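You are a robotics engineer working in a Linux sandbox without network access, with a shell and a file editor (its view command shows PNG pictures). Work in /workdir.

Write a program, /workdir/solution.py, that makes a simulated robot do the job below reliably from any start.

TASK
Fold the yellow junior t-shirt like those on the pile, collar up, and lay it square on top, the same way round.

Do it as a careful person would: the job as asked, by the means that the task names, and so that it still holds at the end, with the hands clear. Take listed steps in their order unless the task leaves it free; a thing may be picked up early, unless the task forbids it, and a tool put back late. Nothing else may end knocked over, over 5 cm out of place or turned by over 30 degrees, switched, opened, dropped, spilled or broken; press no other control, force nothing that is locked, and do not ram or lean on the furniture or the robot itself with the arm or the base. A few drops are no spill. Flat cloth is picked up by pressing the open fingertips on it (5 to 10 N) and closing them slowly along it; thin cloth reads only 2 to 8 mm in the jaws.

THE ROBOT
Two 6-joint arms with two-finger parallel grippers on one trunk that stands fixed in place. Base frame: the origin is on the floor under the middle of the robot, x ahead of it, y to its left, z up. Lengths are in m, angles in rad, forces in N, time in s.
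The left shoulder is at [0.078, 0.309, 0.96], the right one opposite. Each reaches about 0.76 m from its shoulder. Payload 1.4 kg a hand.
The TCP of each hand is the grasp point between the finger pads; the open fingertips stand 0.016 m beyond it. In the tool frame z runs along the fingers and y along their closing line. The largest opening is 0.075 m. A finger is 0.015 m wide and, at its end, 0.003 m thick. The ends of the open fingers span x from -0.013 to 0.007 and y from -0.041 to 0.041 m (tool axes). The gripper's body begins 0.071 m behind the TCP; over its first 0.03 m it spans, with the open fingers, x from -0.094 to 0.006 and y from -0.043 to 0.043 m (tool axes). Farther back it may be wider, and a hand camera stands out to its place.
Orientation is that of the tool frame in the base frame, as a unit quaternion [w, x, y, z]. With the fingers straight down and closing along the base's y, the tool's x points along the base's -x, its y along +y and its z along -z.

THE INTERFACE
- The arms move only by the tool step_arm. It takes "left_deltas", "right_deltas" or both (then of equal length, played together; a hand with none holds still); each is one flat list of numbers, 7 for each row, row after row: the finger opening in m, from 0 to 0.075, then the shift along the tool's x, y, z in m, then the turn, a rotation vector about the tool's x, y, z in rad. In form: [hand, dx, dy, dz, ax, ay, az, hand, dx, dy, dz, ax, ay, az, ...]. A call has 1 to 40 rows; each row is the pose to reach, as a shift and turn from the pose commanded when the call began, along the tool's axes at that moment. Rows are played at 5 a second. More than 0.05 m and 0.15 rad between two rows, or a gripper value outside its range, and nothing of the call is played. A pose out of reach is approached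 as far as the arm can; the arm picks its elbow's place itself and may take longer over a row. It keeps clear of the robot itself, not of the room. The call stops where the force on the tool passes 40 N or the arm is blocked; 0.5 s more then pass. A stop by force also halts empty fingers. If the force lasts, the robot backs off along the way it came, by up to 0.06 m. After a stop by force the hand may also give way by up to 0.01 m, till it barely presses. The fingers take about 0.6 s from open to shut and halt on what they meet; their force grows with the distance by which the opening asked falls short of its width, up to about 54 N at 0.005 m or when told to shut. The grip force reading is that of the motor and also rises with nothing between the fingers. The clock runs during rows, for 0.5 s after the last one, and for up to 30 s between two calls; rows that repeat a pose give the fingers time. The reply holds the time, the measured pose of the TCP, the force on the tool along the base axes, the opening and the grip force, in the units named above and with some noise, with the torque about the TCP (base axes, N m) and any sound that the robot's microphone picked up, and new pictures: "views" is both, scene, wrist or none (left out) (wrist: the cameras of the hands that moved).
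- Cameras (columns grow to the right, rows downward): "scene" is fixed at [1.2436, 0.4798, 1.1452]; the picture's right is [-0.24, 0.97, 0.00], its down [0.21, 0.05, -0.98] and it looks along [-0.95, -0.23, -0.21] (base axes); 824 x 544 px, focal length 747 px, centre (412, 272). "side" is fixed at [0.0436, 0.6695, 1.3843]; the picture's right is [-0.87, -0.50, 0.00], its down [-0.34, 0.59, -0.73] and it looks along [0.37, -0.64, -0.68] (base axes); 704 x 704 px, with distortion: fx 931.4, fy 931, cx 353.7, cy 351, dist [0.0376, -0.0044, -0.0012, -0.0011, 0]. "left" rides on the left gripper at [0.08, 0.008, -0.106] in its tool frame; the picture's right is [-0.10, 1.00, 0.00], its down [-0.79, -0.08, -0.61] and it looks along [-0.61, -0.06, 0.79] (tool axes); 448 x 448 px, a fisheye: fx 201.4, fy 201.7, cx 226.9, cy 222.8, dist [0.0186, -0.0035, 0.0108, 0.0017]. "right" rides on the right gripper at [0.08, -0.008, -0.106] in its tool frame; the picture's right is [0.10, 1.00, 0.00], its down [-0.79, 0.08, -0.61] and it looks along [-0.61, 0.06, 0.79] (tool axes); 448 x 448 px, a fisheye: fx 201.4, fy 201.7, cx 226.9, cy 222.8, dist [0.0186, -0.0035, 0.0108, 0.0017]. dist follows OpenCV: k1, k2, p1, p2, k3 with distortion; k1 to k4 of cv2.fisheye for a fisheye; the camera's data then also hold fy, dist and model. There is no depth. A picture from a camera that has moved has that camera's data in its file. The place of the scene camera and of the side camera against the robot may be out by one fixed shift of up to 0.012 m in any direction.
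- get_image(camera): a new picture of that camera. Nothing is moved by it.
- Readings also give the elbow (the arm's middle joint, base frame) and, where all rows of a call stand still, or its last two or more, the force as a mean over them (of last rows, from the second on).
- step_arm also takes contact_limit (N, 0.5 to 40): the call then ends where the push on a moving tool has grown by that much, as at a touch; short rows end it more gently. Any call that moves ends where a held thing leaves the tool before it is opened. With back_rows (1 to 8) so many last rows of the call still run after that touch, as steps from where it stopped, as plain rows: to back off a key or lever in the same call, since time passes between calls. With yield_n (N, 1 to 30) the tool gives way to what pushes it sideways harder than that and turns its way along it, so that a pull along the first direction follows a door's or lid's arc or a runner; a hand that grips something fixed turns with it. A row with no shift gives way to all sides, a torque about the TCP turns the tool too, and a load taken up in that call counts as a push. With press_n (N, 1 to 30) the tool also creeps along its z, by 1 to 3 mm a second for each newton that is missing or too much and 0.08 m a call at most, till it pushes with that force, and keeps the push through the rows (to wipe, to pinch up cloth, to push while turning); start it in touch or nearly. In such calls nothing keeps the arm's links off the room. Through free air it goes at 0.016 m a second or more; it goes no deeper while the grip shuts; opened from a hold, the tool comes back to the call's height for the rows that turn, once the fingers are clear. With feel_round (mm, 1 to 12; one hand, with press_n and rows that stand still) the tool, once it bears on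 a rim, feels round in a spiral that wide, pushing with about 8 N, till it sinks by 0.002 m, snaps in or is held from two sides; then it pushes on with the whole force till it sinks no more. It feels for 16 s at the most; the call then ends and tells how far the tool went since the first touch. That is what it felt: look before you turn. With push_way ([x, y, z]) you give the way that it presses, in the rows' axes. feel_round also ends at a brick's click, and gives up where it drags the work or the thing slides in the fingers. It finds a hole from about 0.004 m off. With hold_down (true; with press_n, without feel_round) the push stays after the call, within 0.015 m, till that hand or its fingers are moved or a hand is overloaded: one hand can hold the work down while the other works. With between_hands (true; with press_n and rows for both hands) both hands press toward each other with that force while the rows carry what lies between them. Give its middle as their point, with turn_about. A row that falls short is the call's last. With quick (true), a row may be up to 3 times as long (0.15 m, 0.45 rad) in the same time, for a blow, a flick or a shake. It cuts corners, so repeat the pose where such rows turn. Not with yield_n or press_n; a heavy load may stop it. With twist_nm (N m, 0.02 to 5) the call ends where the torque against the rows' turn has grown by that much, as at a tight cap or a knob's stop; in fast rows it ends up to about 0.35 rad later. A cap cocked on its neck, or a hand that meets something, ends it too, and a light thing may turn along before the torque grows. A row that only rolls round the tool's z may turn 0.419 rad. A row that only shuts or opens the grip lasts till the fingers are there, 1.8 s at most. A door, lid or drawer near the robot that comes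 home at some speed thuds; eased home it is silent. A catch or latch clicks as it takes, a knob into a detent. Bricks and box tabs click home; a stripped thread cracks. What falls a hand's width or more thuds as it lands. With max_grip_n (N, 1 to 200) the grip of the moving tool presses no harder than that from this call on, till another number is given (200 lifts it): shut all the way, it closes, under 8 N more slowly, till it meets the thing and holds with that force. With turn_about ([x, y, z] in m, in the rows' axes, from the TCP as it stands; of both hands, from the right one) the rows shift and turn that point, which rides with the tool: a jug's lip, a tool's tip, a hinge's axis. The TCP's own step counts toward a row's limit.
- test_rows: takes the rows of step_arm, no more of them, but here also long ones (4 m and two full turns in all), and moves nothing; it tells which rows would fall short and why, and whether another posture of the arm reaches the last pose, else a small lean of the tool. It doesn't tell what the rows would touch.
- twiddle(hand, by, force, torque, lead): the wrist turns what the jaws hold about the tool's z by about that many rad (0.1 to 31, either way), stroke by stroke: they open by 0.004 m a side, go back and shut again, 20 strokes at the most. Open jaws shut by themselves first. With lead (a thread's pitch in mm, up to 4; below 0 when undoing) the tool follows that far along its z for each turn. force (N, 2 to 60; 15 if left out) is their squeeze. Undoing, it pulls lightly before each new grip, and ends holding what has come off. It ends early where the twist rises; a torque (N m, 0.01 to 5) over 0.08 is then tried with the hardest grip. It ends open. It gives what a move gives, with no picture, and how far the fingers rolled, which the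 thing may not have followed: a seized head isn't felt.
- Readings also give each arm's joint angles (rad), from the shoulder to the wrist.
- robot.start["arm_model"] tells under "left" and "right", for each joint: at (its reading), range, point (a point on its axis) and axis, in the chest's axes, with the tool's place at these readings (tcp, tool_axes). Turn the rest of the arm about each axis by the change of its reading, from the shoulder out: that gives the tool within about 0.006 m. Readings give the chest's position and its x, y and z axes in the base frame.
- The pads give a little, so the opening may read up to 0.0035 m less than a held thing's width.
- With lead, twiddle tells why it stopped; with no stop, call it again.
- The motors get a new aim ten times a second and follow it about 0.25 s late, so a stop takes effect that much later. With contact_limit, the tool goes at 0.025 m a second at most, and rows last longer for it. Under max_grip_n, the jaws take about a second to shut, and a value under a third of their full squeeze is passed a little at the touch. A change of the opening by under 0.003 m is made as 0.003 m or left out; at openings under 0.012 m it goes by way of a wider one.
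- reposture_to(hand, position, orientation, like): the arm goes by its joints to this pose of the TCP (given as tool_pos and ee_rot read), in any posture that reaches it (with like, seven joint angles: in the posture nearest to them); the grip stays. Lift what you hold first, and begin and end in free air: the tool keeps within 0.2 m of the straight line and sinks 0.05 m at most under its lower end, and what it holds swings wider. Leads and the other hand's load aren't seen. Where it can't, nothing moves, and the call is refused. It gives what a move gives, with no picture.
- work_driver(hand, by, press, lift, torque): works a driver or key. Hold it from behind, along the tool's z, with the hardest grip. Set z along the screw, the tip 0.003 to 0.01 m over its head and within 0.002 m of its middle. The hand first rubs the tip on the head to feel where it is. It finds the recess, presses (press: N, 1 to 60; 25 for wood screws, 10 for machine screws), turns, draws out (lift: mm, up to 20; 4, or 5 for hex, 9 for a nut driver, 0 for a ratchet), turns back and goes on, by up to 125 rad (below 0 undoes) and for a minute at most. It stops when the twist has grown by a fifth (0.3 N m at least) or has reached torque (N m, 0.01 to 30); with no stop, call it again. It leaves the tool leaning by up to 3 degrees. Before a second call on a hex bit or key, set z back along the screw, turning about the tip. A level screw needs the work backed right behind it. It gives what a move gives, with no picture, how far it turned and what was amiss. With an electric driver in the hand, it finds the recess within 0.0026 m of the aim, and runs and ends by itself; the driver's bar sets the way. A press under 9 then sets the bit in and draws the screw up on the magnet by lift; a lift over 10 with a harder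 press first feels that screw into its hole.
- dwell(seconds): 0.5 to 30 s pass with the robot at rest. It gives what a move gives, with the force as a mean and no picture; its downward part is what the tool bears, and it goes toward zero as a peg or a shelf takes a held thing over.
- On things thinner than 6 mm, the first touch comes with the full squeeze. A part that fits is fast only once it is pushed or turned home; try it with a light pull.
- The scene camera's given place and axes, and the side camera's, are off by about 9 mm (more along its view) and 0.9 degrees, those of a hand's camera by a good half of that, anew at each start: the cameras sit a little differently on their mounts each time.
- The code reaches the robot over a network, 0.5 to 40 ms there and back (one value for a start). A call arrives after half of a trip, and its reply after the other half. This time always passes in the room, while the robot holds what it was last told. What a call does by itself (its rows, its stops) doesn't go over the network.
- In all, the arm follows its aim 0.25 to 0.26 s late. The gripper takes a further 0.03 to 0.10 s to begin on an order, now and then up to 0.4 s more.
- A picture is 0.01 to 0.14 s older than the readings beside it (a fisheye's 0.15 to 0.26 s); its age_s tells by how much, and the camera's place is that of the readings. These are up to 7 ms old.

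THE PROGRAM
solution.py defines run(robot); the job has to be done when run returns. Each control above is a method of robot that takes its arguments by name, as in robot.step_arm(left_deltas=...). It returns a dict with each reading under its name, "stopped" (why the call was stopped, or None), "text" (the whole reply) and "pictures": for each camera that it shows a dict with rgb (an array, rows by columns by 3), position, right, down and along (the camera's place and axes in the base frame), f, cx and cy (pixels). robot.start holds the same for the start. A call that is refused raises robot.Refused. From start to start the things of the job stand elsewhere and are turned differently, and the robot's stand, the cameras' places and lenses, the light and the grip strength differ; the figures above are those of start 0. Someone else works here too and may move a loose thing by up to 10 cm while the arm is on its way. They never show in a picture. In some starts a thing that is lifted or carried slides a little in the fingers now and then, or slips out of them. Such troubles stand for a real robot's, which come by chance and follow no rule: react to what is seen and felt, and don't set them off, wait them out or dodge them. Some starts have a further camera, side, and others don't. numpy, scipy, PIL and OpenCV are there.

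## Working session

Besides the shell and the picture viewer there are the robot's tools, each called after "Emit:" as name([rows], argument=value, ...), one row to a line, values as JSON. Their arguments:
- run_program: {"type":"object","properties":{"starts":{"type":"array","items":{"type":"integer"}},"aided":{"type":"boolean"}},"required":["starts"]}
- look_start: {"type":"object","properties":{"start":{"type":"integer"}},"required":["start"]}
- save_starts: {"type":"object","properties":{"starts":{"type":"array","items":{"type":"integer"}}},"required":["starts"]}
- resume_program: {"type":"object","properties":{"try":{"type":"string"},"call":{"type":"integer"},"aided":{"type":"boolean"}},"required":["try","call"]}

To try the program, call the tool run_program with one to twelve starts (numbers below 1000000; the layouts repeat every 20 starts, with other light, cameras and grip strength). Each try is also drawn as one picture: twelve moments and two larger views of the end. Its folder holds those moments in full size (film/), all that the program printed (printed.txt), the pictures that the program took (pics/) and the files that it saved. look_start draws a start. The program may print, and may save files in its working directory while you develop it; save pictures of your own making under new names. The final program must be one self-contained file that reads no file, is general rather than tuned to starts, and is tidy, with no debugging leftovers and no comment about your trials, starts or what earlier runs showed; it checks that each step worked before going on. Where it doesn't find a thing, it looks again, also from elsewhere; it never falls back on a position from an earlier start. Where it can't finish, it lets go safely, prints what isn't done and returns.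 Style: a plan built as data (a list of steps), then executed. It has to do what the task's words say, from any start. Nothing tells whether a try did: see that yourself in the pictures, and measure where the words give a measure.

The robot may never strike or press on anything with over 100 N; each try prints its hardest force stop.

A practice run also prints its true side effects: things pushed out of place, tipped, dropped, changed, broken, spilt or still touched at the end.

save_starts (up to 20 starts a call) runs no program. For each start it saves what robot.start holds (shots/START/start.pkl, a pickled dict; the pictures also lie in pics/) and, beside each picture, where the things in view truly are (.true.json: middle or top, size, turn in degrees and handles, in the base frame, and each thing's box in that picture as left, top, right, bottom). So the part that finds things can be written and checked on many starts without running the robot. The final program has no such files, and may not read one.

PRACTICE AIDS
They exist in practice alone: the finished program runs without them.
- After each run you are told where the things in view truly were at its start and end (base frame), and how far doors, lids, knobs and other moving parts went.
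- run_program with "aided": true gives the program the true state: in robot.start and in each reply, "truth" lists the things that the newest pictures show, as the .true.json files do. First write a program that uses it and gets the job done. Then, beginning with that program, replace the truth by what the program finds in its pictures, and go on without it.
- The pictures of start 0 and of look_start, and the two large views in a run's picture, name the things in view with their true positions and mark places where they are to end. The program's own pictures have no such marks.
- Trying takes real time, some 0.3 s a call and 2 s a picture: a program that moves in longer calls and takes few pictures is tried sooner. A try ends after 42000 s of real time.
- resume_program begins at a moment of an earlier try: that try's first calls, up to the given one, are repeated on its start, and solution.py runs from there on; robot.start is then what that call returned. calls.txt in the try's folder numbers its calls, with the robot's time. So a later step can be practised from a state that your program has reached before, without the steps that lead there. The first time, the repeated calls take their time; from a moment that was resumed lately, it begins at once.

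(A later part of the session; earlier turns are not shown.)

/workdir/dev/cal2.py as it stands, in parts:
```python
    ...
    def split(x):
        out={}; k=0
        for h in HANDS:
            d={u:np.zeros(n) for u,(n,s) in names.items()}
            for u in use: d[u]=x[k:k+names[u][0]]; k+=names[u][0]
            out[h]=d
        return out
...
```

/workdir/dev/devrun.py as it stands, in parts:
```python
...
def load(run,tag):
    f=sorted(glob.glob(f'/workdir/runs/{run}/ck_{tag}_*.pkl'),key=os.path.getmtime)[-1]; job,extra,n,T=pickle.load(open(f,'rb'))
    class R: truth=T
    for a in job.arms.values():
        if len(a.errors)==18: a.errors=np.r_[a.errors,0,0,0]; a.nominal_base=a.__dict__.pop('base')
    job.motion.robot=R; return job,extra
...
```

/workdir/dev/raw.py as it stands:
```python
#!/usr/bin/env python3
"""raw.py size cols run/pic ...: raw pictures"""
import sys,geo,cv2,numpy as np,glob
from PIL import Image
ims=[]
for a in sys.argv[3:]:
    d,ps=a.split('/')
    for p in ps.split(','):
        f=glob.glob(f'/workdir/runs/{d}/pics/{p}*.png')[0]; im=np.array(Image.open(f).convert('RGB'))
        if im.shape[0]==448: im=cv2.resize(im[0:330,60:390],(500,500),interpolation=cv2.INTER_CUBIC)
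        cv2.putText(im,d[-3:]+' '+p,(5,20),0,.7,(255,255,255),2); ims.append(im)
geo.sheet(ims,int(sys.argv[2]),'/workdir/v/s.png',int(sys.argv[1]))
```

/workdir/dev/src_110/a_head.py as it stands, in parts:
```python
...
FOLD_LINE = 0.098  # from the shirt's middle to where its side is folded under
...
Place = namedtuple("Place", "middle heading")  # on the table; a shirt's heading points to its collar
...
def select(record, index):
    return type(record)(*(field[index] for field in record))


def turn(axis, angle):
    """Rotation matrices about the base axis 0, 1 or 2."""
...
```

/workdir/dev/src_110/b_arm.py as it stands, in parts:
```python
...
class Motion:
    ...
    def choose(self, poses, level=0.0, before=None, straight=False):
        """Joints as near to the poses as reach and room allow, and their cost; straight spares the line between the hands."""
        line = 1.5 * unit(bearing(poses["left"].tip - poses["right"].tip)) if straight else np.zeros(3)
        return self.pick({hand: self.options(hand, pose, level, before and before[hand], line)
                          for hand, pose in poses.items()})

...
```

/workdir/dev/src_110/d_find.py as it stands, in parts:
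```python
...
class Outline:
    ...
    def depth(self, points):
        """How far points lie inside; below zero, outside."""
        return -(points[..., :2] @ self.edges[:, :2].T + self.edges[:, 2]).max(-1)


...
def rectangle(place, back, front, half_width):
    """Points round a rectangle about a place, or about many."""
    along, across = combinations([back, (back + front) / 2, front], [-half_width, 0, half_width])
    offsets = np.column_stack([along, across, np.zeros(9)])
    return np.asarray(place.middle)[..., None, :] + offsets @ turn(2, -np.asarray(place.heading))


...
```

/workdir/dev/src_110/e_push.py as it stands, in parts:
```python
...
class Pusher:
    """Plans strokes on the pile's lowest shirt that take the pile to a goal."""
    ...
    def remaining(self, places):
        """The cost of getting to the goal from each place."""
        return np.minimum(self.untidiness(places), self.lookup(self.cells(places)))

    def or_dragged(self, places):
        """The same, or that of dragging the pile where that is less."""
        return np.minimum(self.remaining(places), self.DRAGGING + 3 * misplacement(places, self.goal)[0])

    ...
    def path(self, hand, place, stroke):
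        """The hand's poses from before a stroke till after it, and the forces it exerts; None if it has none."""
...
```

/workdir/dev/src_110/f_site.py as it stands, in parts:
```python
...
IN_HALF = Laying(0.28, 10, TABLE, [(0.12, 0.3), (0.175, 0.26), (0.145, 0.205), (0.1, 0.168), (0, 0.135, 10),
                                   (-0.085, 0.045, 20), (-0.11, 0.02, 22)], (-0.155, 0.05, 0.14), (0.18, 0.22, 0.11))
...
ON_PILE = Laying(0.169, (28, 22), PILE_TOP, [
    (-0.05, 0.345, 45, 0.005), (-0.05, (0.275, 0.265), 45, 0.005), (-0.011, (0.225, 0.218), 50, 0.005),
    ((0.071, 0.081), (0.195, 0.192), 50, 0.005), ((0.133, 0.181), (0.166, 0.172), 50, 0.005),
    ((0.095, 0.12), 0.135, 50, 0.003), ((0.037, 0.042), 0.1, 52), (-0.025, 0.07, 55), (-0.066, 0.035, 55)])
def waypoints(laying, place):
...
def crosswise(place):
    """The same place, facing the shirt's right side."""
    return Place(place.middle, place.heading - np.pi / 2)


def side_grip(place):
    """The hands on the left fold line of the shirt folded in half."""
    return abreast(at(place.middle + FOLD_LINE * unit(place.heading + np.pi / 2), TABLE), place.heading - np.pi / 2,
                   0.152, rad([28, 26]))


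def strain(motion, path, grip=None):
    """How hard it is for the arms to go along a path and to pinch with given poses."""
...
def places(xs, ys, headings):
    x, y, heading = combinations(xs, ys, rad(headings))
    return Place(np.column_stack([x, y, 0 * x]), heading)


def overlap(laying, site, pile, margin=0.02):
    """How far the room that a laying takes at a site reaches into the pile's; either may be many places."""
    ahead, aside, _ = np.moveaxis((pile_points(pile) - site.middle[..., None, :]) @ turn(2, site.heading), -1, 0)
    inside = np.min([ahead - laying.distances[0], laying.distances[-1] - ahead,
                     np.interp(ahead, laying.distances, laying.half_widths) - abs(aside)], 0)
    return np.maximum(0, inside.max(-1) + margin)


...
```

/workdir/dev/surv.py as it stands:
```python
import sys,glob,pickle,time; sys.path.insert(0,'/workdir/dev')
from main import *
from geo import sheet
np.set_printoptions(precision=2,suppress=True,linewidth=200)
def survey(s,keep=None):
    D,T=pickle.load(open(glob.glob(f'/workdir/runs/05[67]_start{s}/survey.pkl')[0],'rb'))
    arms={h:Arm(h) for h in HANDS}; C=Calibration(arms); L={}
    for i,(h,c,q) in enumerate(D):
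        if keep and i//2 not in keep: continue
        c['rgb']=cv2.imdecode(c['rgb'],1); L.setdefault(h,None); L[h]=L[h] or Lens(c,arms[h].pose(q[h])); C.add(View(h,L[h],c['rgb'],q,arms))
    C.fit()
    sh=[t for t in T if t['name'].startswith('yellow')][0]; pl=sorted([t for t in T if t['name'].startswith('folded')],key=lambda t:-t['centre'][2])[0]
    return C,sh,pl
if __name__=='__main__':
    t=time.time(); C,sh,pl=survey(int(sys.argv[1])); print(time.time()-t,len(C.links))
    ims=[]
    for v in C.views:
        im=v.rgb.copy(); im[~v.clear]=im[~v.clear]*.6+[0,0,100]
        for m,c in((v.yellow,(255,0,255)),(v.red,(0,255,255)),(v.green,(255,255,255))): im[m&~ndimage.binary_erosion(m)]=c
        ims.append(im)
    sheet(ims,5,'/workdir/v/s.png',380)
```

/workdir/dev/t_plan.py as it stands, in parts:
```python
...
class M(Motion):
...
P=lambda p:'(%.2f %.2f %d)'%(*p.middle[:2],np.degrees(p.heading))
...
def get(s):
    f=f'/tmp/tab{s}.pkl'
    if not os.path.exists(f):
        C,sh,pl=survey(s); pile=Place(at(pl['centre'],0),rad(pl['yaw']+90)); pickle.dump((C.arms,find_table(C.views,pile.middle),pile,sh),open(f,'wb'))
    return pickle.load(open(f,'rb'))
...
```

```bash
cd /workdir/dev; cat > t_z3.py <<'EOF'
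from t_plan import *
arms,T,pile,sh=get(0); m=M(arms); print('edges',T.edges.round(3).tolist(),P(pile),sh['centre'])
pu=Pusher(arms,T,pile,Pusher.LADEN); po=Pusher(arms,T,pile,Pusher.BARE,outward=True)
H=places(np.arange(0.36,0.62,0.02),np.arange(-0.04,0.34,0.02),[35,45,55,65,75])
d=T.depth(rectangle(H,-.125,0,FOLD_LINE)[:,2]); d2=T.depth(rectangle(H,-.125,0,.155)[:,[0,2]])
ok=np.nonzero((d>.004)&(d<.035))[0]; hc=np.full(len(d),np.inf)
for i in ok:
    s=select(H,i); path=waypoints(IN_HALF._replace(width=.315),s)[:1]+[waypoints(IN_HALF._replace(width=.3),s)[k] for k in (1,-1)]
    hc[i]=strain(m,path,side_grip(s))
for i in np.argsort(hc)[:40]:
    s=select(H,i); path=waypoints(IN_HALF._replace(width=.3),s)
    print(P(s),'%.2f'%hc[i],'d %.3f'%d[i],d2[i].round(3),[round(m.choose(p)[1],1) for p in path],round(m.choose(side_grip(s),level=12)[1],1))
B=places(np.arange(0.36,0.72,0.02),np.arange(-0.2,0.42,0.02),[40,50,60,70,80,90,100,110]); c=(po.or_dragged(B)+pu.remaining(B))/2; c[T.depth(B.middle)<.09]=np.inf
R=[]
for j in np.nonzero(c<4)[0]:
    b=select(B,j); t=hc[ok]+80*overlap(IN_HALF,select(H,ok),b); k=t.argmin()
    if t[k]<6:
        mid,he=crosswise(b); path=waypoints(ON_PILE,Place(mid+turn(2,he)@[.006,-.016,0],he)); e=[m.choose(path[k],straight=True)[1] for k in(0,4,-1)]
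        R.append((c[j]+t[k]+sum(e),P(b),'out %.1f back %.1f'%(po.or_dragged(select(b,None))[0],pu.remaining(select(b,None))[0]),np.round(e,1),P(select(H,ok[k])),round(t[k],2),round(hc[ok[k]],2)))
for r in sorted(R,key=lambda r:r[0])[:25]: print(*r)
pickle.dump((H,hc,ok),open('/tmp/z3.pkl','wb'))
EOF
timeout 570 python3 t_z3.py
```

```text
edges [[-0.685, 0.729, -0.619], [0.729, 0.685, -1.075], [-0.729, -0.685, 0.322], [0.685, -0.729, -0.678]] (0.54 0.17 55) [0.365, 0.343, 0.77]
(0.56 0.04 35) 4.70 d 0.004 [-0.03  0.01] [np.float64(1.8), np.float64(5.7), np.float64(1.7), np.float64(1.0), np.float64(0.1), np.float64(0.0), np.float64(0.0)] 0.2
(0.52 0.10 35) 5.12 d 0.016 [-0.02  0.02] [np.float64(1.5), np.float64(2.7), np.float64(1.4), np.float64(0.8), np.float64(0.1), np.float64(0.0), np.float64(0.0)] 0.1
(0.50 0.12 35) 5.99 d 0.015 [-0.02  0.02] [np.float64(1.4), np.float64(2.2), np.float64(1.3), np.float64(0.7), np.float64(0.1), np.float64(0.0), np.float64(0.0)] 0.1
(0.48 0.14 35) 6.26 d 0.014 [-0.02  0.02] [np.float64(1.3), np.float64(2.0), np.float64(1.2), np.float64(0.7), np.float64(0.0), np.float64(0.0), np.float64(0.0)] 0.1
(0.54 0.08 35) 6.60 d 0.017 [-0.02  0.03] [np.float64(1.7), np.float64(5.3), np.float64(1.6), np.float64(0.8), np.float64(0.1), np.float64(0.0), np.float64(0.0)] 0.0
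(0.50 0.14 35) 6.66 d 0.029 [-0.01  0.04] [np.float64(1.5), np.float64(3.5), np.float64(1.4), np.float64(0.8), np.float64(0.1), np.float64(0.0), np.float64(0.0)] 0.1
(0.48 0.16 35) 7.35 d 0.028 [-0.01  0.04] [np.float64(1.5), np.float64(2.4), np.float64(1.4), np.float64(0.8), np.float64(0.1), np.float64(0.0), np.float64(0.0)] 0.1
(0.46 0.16 35) 7.38 d 0.013 [-0.02  0.02] [np.float64(1.3), np.float64(1.8), np.float64(1.1), np.float64(0.7), np.float64(0.0), np.float64(0.0), np.float64(0.0)] 0.1
(0.58 0.02 35) 8.11 d 0.005 [-0.03  0.01] [np.float64(2.0), np.float64(9.2), np.float64(1.9), np.float64(1.0), np.float64(0.2), np.float64(0.0), np.float64(0.0)] 0.4
(0.46 0.18 35) 8.57 d 0.027 [-0.01  0.04] [np.float64(1.3), np.float64(2.2), np.float64(1.2), np.float64(0.7), np.float64(0.1), np.float64(0.0), np.float64(0.0)] 0.1
(0.56 0.06 35) 8.69 d 0.018 [-0.02  0.03] [np.float64(1.8), np.float64(8.3), np.float64(1.8), np.float64(1.0), np.float64(0.1), np.float64(0.0), np.float64(0.0)] 0.1
(0.44 0.18 35) 8.72 d 0.013 [-0.02  0.02] [np.float64(1.1), np.float64(1.8), np.float64(1.1), np.float64(0.6), np.float64(0.0), np.float64(0.0), np.float64(0.1)] 0.1
(0.52 0.12 35) 8.74 d 0.030 [-0.01  0.04] [np.float64(1.7), np.float64(5.7), np.float64(1.6), np.float64(0.9), np.float64(0.1), np.float64(0.0), np.float64(0.0)] 0.1
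(0.44 0.20 35) 10.06 d 0.026 [-0.01  0.03] [np.float64(1.3), np.float64(2.0), np.float64(1.2), np.float64(0.7), np.float64(0.0), np.float64(0.0), np.float64(0.1)] 0.1
(0.44 0.20 45) 10.26 d 0.008 [0.02 0.01] [np.float64(1.6), np.float64(7.1), np.float64(1.6), np.float64(1.0), np.float64(0.1), np.float64(0.1), np.float64(0.2)] 0.1
(0.46 0.18 45) 10.44 d 0.009 [0.02 0.01] [np.float64(1.6), np.float64(7.9), np.float64(1.8), np.float64(1.0), np.float64(0.1), np.float64(0.0), np.float64(0.1)] 0.1
(0.54 0.10 35) 10.51 d 0.031 [-0.01  0.04] [np.float64(1.7), np.float64(8.3), np.float64(1.8), np.float64(1.0), np.float64(0.1), np.float64(0.0), np.float64(0.0)] 0.1
(0.48 0.16 45) 10.51 d 0.010 [0.02 0.01] [np.float64(1.8), np.float64(9.1), np.float64(1.8), np.float64(1.0), np.float64(0.1), np.float64(0.0), np.float64(0.0)] 0.0
(0.58 0.04 35) 10.62 d 0.019 [-0.02  0.03] [np.float64(2.0), np.float64(11.7), np.float64(2.3), np.float64(1.1), np.float64(0.2), np.float64(0.0), np.float64(0.0)] 0.3
(0.42 0.20 35) 10.77 d 0.012 [-0.02  0.02] [np.float64(1.1), np.float64(1.6), np.float64(1.1), np.float64(0.6), np.float64(0.0), np.float64(0.1), np.float64(0.2)] 0.3
(0.50 0.14 45) 11.13 d 0.011 [0.02 0.01] [np.float64(1.8), np.float64(10.6), np.float64(1.9), np.float64(1.1), np.float64(0.2), np.float64(0.0), np.float64(0.0)] 0.0
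(0.42 0.22 45) 11.32 d 0.007 [0.01 0.01] [np.float64(1.6), np.float64(6.5), np.float64(1.6), np.float64(1.0), np.float64(0.1), np.float64(0.2), np.float64(0.3)] 0.1
(0.42 0.22 35) 11.82 d 0.025 [-0.01  0.03] [np.float64(1.3), np.float64(2.0), np.float64(1.2), np.float64(0.7), np.float64(0.0), np.float64(0.1), np.float64(0.2)] 0.6
(0.60 0.00 35) 11.92 d 0.006 [-0.03  0.01] [np.float64(2.3), np.float64(13.0), np.float64(3.2), np.float64(1.2), np.float64(0.2), np.float64(0.0), np.float64(0.0)] 0.7
(0.56 0.08 35) 12.21 d 0.032 [-0.01  0.04] [np.float64(1.9), np.float64(11.1), np.float64(2.1), np.float64(1.1), np.float64(0.2), np.float64(0.0), np.float64(0.0)] 0.1
(0.52 0.12 45) 12.76 d 0.012 [0.02 0.01] [np.float64(2.0), np.float64(12.5), np.float64(2.7), np.float64(1.1), np.float64(0.2), np.float64(0.0), np.float64(0.0)] 0.0
(0.58 0.06 35) 14.04 d 0.032 [-0.    0.04] [np.float64(2.2), np.float64(14.2), np.float64(4.2), np.float64(1.3), np.float64(0.2), np.float64(0.0), np.float64(0.0)] 0.3
(0.60 0.02 35) 14.27 d 0.020 [-0.02  0.03] [np.float64(2.5), np.float64(15.3), np.float64(5.3), np.float64(1.3), np.float64(0.2), np.float64(0.0), np.float64(0.0)] 0.6
(0.54 0.10 45) 14.31 d 0.012 [0.02 0.01] [np.float64(2.2), np.float64(14.6), np.float64(4.9), np.float64(1.2), np.float64(0.2), np.float64(0.0), np.float64(0.0)] 0.0
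(0.48 0.18 45) 15.53 d 0.023 [0.03 0.02] [np.float64(2.0), np.float64(13.0), np.float64(3.0), np.float64(1.1), np.float64(0.2), np.float64(0.0), np.float64(0.0)] 0.1
(0.40 0.24 45) 15.59 d 0.006 [0.01 0.  ] [np.float64(1.6), np.float64(6.3), np.float64(1.6), np.float64(1.0), np.float64(0.1), np.float64(0.3), np.float64(0.5)] 1.2
(0.46 0.20 45) 15.80 d 0.023 [0.03 0.02] [np.float64(1.9), np.float64(12.0), np.float64(2.2), np.float64(1.1), np.float64(0.2), np.float64(0.0), np.float64(0.1)] 0.1
(0.44 0.22 45) 15.84 d 0.022 [0.03 0.02] [np.float64(1.8), np.float64(11.3), np.float64(2.1), np.float64(1.1), np.float64(0.2), np.float64(0.1), np.float64(0.2)] 0.1
(0.50 0.16 45) 15.86 d 0.024 [0.03 0.02] [np.float64(2.0), np.float64(14.3), np.float64(4.4), np.float64(1.2), np.float64(0.2), np.float64(0.0), np.float64(0.0)] 0.0
(0.56 0.08 45) 16.33 d 0.013 [0.02 0.01] [np.float64(2.4), np.float64(17.1), np.float64(7.4), np.float64(1.4), np.float64(0.2), np.float64(0.0), np.float64(0.0)] 0.0
(0.52 0.14 45) 16.69 d 0.025 [0.03 0.02] [np.float64(2.2), np.float64(16.0), np.float64(6.1), np.float64(1.2), np.float64(0.2), np.float64(0.0), np.float64(0.0)] 0.0
(0.60 0.04 35) 17.06 d 0.033 [-0.    0.04] [np.float64(2.7), np.float64(17.6), np.float64(7.7), np.float64(1.5), np.float64(0.2), np.float64(0.0), np.float64(0.0)] 0.5
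(0.42 0.24 45) 17.31 d 0.021 [0.03 0.02] [np.float64(1.8), np.float64(10.9), np.float64(1.9), np.float64(1.1), np.float64(0.1), np.float64(0.2), np.float64(0.3)] 0.2
(0.54 0.12 45) 18.49 d 0.026 [0.03 0.02] [np.float64(2.7), np.float64(17.9), np.float64(8.1), np.float64(1.4), np.float64(0.2), np.float64(0.0), np.float64(0.0)] 0.0
(0.40 0.22 35) 19.31 d 0.011 [-0.03  0.02] [np.float64(1.1), np.float64(1.6), np.float64(1.0), np.float64(0.6), np.float64(0.0), np.float64(0.2), np.float64(0.3)] 2.1
10.648122852191275 (0.38 0.38 90) out 1.1 back 1.4 [1.4 2.4 1. ] (0.56 0.04 35) 4.7 4.7
11.907700592453192 (0.40 0.34 100) out 1.1 back 1.2 [0.2 4.8 0.1] (0.56 0.04 35) 5.64 4.7
12.167184518542825 (0.42 0.38 80) out 1.1 back 1.1 [2.4 2.6 0.6] (0.56 0.04 35) 5.44 4.7
12.330086259315477 (0.42 0.36 90) out 1.1 back 1.1 [0.7 4.9 0.3] (0.56 0.04 35) 5.36 4.7
12.33222524656506 (0.38 0.36 100) out 1.1 back 1.3 [0.4 5.7 0.3] (0.56 0.04 35) 4.7 4.7
12.370113128173365 (0.36 0.36 100) out 1.1 back 1.5 [3.7 1.9 0.7] (0.56 0.04 35) 4.7 4.7
12.499188255266198 (0.36 0.36 90) out 1.1 back 1.6 [2.9 0.4 2.5] (0.56 0.04 35) 5.31 4.7
12.909277886253518 (0.38 0.32 110) out 1.1 back 1.2 [1.2 4.4 0.4] (0.56 0.04 35) 5.67 4.7
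13.21264368004276 (0.40 0.38 90) out 1.1 back 1.2 [1.1 5.7 0.5] (0.56 0.04 35) 4.7 4.7
14.076865433654095 (0.44 0.38 80) out 1.1 back 1.0 [2.6 5.1 0.6] (0.56 0.04 35) 4.75 4.7
14.12132258874782 (0.40 0.40 80) out 1.1 back 1.3 [3.5 3.3 1.4] (0.56 0.04 35) 4.7 4.7
14.2394208599909 (0.36 0.38 90) out 1.1 back 1.6 [3.5 1.3 3.4] (0.56 0.04 35) 4.7 4.7
15.091352566633272 (0.40 0.38 70) out 1.0 back 1.2 [5.4 1.2 2.1] (0.56 0.04 35) 5.33 4.7
15.656491640107635 (0.38 0.38 80) out 1.1 back 1.4 [4.2 1.1 4.2] (0.56 0.04 35) 4.93 4.7
15.728679213179705 (0.44 0.36 90) out 1.0 back 1.0 [0.7 9.1 0.2] (0.56 0.04 35) 4.7 4.7
15.798517126652767 (0.42 0.34 100) out 1.1 back 1.0 [0.2 9.  0. ] (0.56 0.04 35) 5.48 4.7
15.907656046381799 (0.38 0.40 90) out 1.1 back 1.4 [1.7 7.  1.3] (0.56 0.04 35) 4.7 4.7
15.998997556325785 (0.40 0.36 100) out 1.1 back 1.2 [0.3 9.7 0.1] (0.56 0.04 35) 4.7 4.7
16.54758135094911 (0.42 0.40 70) out 1.1 back 1.1 [5.9 2.6 1.8] (0.56 0.04 35) 5.12 4.7
16.560004543652177 (0.42 0.40 80) out 1.1 back 1.2 [3.5 6.1 1.1] (0.56 0.04 35) 4.7 4.7
16.61607814825036 (0.38 0.34 110) out 1.1 back 1.2 [0.9 9.4 0.4] (0.56 0.04 35) 4.7 4.7
16.967560544142945 (0.36 0.38 100) out 1.1 back 1.5 [3.3 6.9 0.7] (0.56 0.04 35) 4.7 4.7
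16.99954338191853 (0.42 0.38 90) out 1.1 back 1.1 [1.1 9.7 0.4] (0.56 0.04 35) 4.7 4.7
17.266737916773167 (0.44 0.40 70) out 1.1 back 1.1 [5.9 3.6 2. ] (0.56 0.04 35) 4.7 4.7
17.350228526115856 (0.40 0.40 70) out 1.1 back 1.3 [6.2 2.  3.3] (0.56 0.04 35) 4.7 4.7
```

```bash
cd /workdir/dev; sed -n '600,646p' ../runs/110_start320/calls.txt | tr '\n' ';'; rm -f ../v/s.png; python3 raw.py 330 5 110_start320/632_l,645_r,653_l,654_l,655_l,656_l,658_l,660_l,661_l,662_l,664_l,665_l,666_l,667_l,667_r,684_l,685_l,686_l,688_l,690_l
```

```text
600 1289.8 s step_arm;601 1291.3 s step_arm;602 1295.4 s step_arm;603 1298.1 s step_arm;604 1299.0 s step_arm;605 1304.8 s step_arm;606 1306.3 s step_arm;607 1310.4 s step_arm;608 1313.1 s step_arm;609 1314.0 s step_arm;610 1319.8 s step_arm;611 1321.3 s step_arm;612 1325.4 s step_arm;613 1328.2 s step_arm;614 1329.1 s step_arm;615 1330.9 s step_arm;616 1338.8 s step_arm;617 1340.0 s step_arm;618 1340.7 s step_arm;619 1341.5 s step_arm;620 1342.2 s step_arm;621 1350.8 s step_arm;622 1354.9 s step_arm;623 1356.4 s step_arm;624 1357.6 s step_arm;625 1358.3 s step_arm;626 1359.1 s step_arm;627 1359.8 s step_arm;628 1361.4 s step_arm;629 1363.3 s step_arm;630 1369.9 s step_arm;631 1372.0 s step_arm;632 1374.5 s step_arm;633 1378.8 s step_arm;634 1379.8 s step_arm;635 1385.5 s step_arm;636 1387.7 s step_arm;637 1390.2 s step_arm;638 1394.5 s step_arm;639 1395.5 s step_arm;640 1401.2 s step_arm;641 1403.3 s step_arm;642 1405.9 s step_arm;643 1410.2 s step_arm;644 1411.3 s step_arm;
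```

View /workdir/v/s.png

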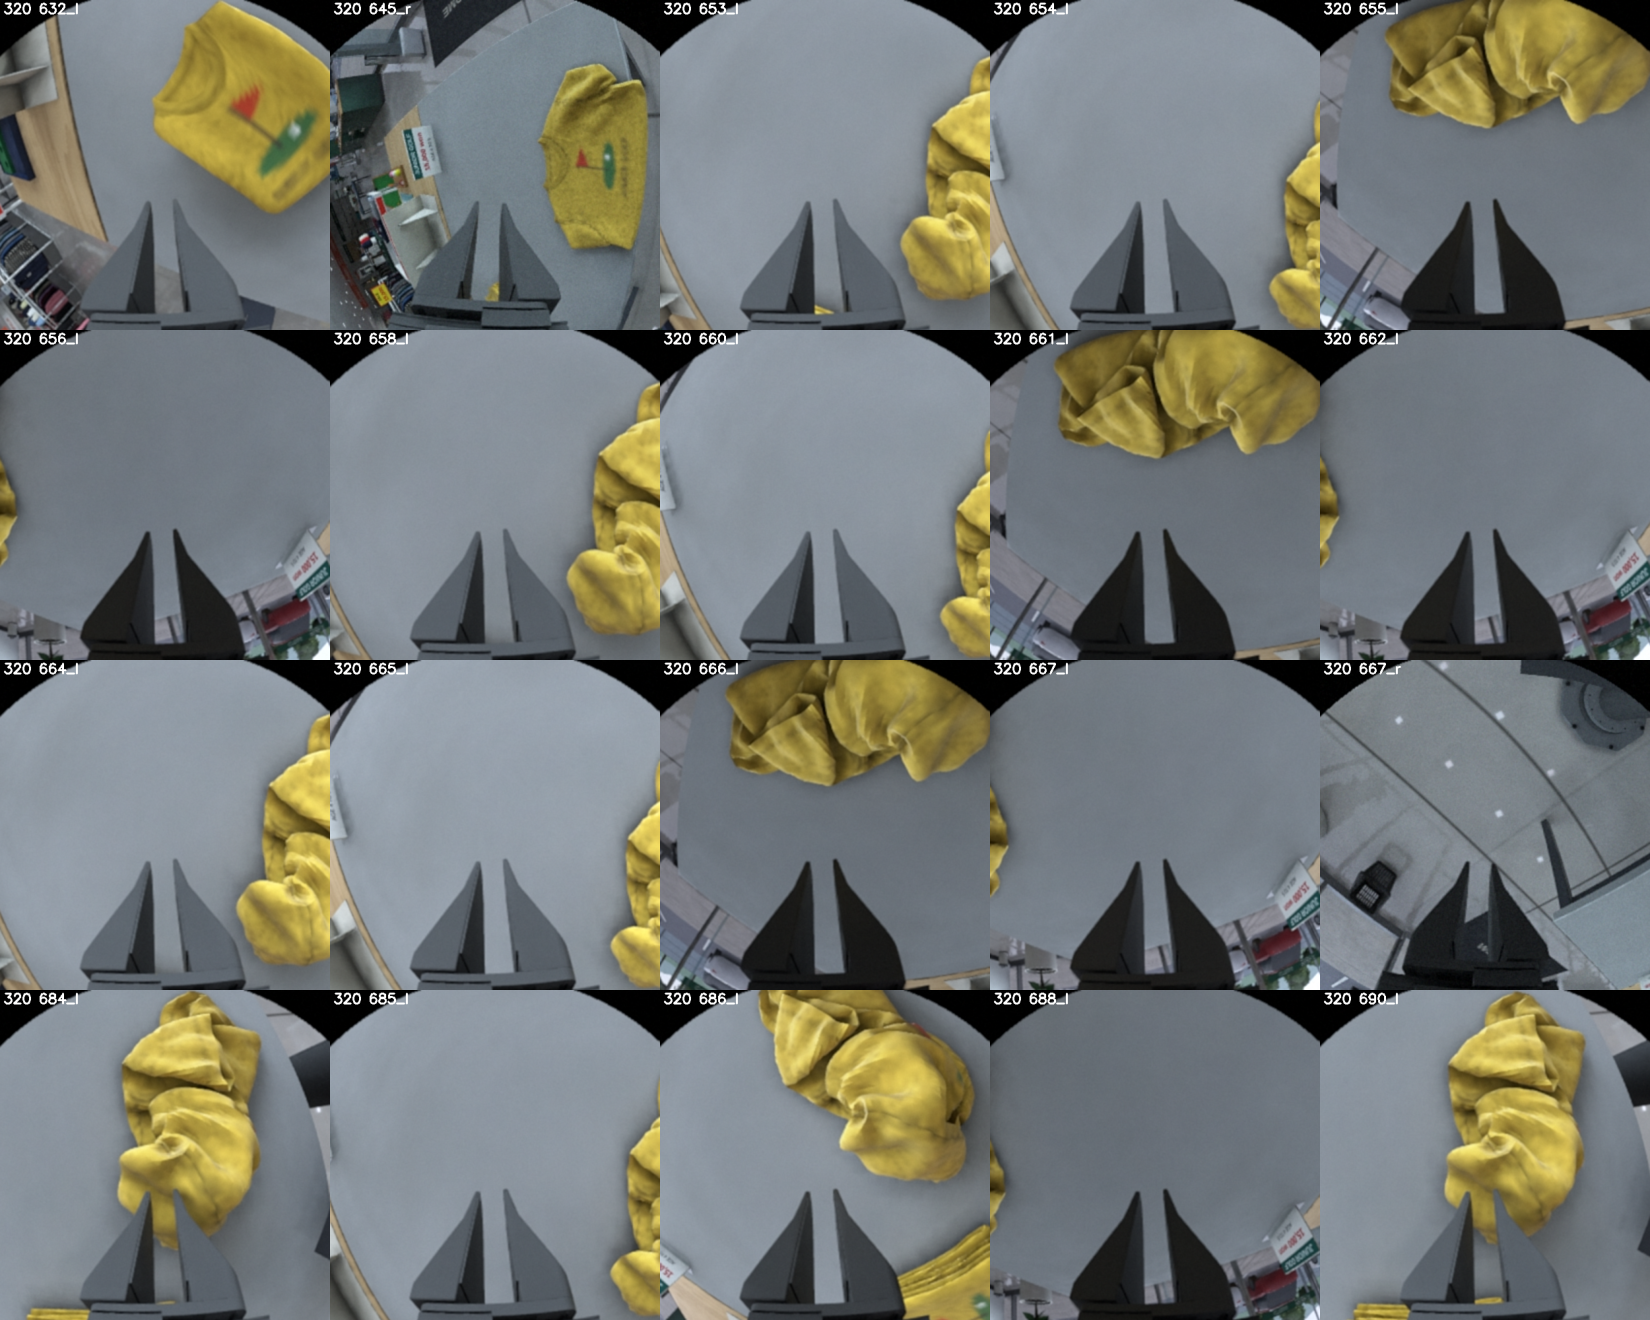

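```bash
cd /workdir/dev; python3 - <<'EOF'
import json,numpy as np
for p in '601 617 632 633 634 644 645 653 654 655 656 658 660 661 662 684 685 686 688'.split():
    c=json.load(open(f'/workdir/runs/110_start320/pics/{p}_left.json')); P=np.array(c['position']); a=np.array(c['along']); print(p,P.round(3),a.round(2),np.round(c['down'],2),(P+a*(.79-P[2])/a[2]).round(2))
print({k:v for k,v in c.items()})
EOF
cat ../runs/110_start320/printed.txt; cat spy.py
```

```text
601 [0.436 0.53  1.046] [ 0.46 -0.43 -0.78] [ 0.19 -0.8   0.56] [0.59 0.39 0.79]
617 [0.349 0.592 1.033] [ 0.34 -0.5  -0.8 ] [ 0.45 -0.66  0.61] [0.45 0.44 0.79]
632 [0.383 0.612 1.032] [-0.15  0.75 -0.64] [-0.74  0.35  0.58] [0.33 0.9  0.79]
633 [0.479 0.133 1.138] [ 0.16 -0.7  -0.7 ] [-0.6  -0.63  0.49] [ 0.56 -0.21  0.79]
634 [0.336 0.23  1.085] [ 0.81 -0.45 -0.37] [ 0.29 -0.24  0.93] [ 0.98 -0.12  0.79]
644 [0.477 0.135 1.14 ] [ 0.17 -0.7  -0.69] [-0.6  -0.63  0.5 ] [ 0.56 -0.22  0.79]
645 [0.334 0.231 1.085] [ 0.81 -0.45 -0.38] [ 0.29 -0.24  0.92] [ 0.97 -0.12  0.79]
653 [0.459 0.361 0.975] [ 0.14  0.41 -0.9 ] [-0.5   0.82  0.29] [0.49 0.44 0.79]
654 [0.492 0.318 0.991] [ 0.31  0.34 -0.89] [-0.34  0.91  0.23] [0.56 0.39 0.79]
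655 [0.356 0.376 0.965] [ 0.73 -0.3  -0.62] [0.67 0.14 0.73] [0.56 0.29 0.79]
656 [0.464 0.481 0.922] [ 0.59 -0.62 -0.52] [ 0.11 -0.58  0.81] [0.61 0.32 0.79]
658 [0.46  0.361 0.965] [ 0.12  0.39 -0.91] [-0.48  0.83  0.29] [0.48 0.44 0.79]
660 [0.493 0.32  0.993] [ 0.31  0.34 -0.89] [-0.34  0.91  0.23] [0.56 0.4  0.79]
661 [0.357 0.376 0.964] [ 0.73 -0.29 -0.62] [0.68 0.14 0.72] [0.56 0.29 0.79]
662 [0.463 0.482 0.923] [ 0.58 -0.62 -0.52] [ 0.11 -0.58  0.81] [0.61 0.32 0.79]
684 [0.414 0.398 0.951] [-0.26  0.19 -0.95] [-0.22  0.94  0.25] [0.37 0.43 0.79]
685 [0.493 0.337 0.975] [ 0.27  0.34 -0.9 ] [-0.35  0.91  0.23] [0.55 0.41 0.79]
686 [0.359 0.392 0.964] [ 0.5   0.25 -0.83] [0.35 0.82 0.46] [0.46 0.44 0.79]
688 [0.462 0.496 0.91 ] [ 0.59 -0.61 -0.53] [ 0.15 -0.57  0.81] [0.59 0.36 0.79]
{'position': [0.4622, 0.4961, 0.9097], 'right': [0.794, 0.5573, 0.2428], 'down': [0.1502, -0.5669, 0.81], 'along': [0.5891, -0.6066, -0.5339], 'f': 201.4, 'cx': 226.9, 'cy': 222.8, 'fy': 201.7, 'dist': [0.0186, -0.0035, 0.0108, 0.0017], 'model': 'fisheye', 'age_s': 0.186}
Could not fold the shirt in half: a hand got too little cloth
Could not fold its sides under and lay it on the pile: the shirt is not folded in half
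Could not open the shirt out: a hand got too little cloth
Could not fold its sides under and lay it on the pile: the shirt is not folded in half
Could not open the shirt out: a hand got too little cloth
Could not open the shirt out: the cloth slipped out of a hand
Could not lay the shirt down: a move ended early (stopped in row 14 (left hand): the arm was blocked; the commanded pose is now the measured one)
Could not make room to spread the shirt: the pile is not in sight
Could not make room to spread the shirt: the pile is not in sight
Could not make room to spread the shirt: the pile is not in sight
Could not slide the pile back to its place: the pile is not in sight
Could not slide the pile back to its place: the pile is not in sight
Could not slide the pile back to its place: the pile is not in sight
Not done: make room to spread the shirt; open the shirt out; spread the shirt flat; make room to fold it; fold the shirt in half; have the pile where both hands reach it; fold its sides under and lay it on the pile; pat the folded shirt even; slide the pile back to its place
"""dev only: robot proxy that logs calls and keeps pictures"""
import time,pickle,zlib,numpy as np
def log(*a):
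    with open('log.txt','a') as f: print(*a,file=f)
class Spy:
    def __init__(s,robot): s.r=robot; s.start=robot.start; s.Refused=robot.Refused; s.m=None; s.n=0; s.truth=robot.start.get('truth')
    def __getattr__(s,name):
        f=getattr(s.r,name)
        def call(**kw):
            t=time.time(); o=f(**kw); s.n+=1
            if o.get('truth'): s.truth=o['truth']
            if 'clock' in o and name!='test_rows':
                rows=max([len(v)//7 for k,v in kw.items() if k.endswith('_deltas')]+[0])
                log(f"  [{s.n}] {name} t={o['clock']} real={time.time()-t:.0f} rows={rows} stop={o.get('stopped')}",
                  *[f"{h[0]}:{np.round(o[h+'_tool_pos'],3).tolist()} F{np.round(o.get(h+'_mean force',o[h+'_force'])).astype(int).tolist()} g{o[h+'_opening']}" for h in('left','right') if h+'_deltas' in kw or kw.get('hand')==h])
                for l in o['text'].split('\n'):
                    if any(k in l for k in('out of reach','short','sound','thud')): log('     !',l[:300])
            return o
        return call
```

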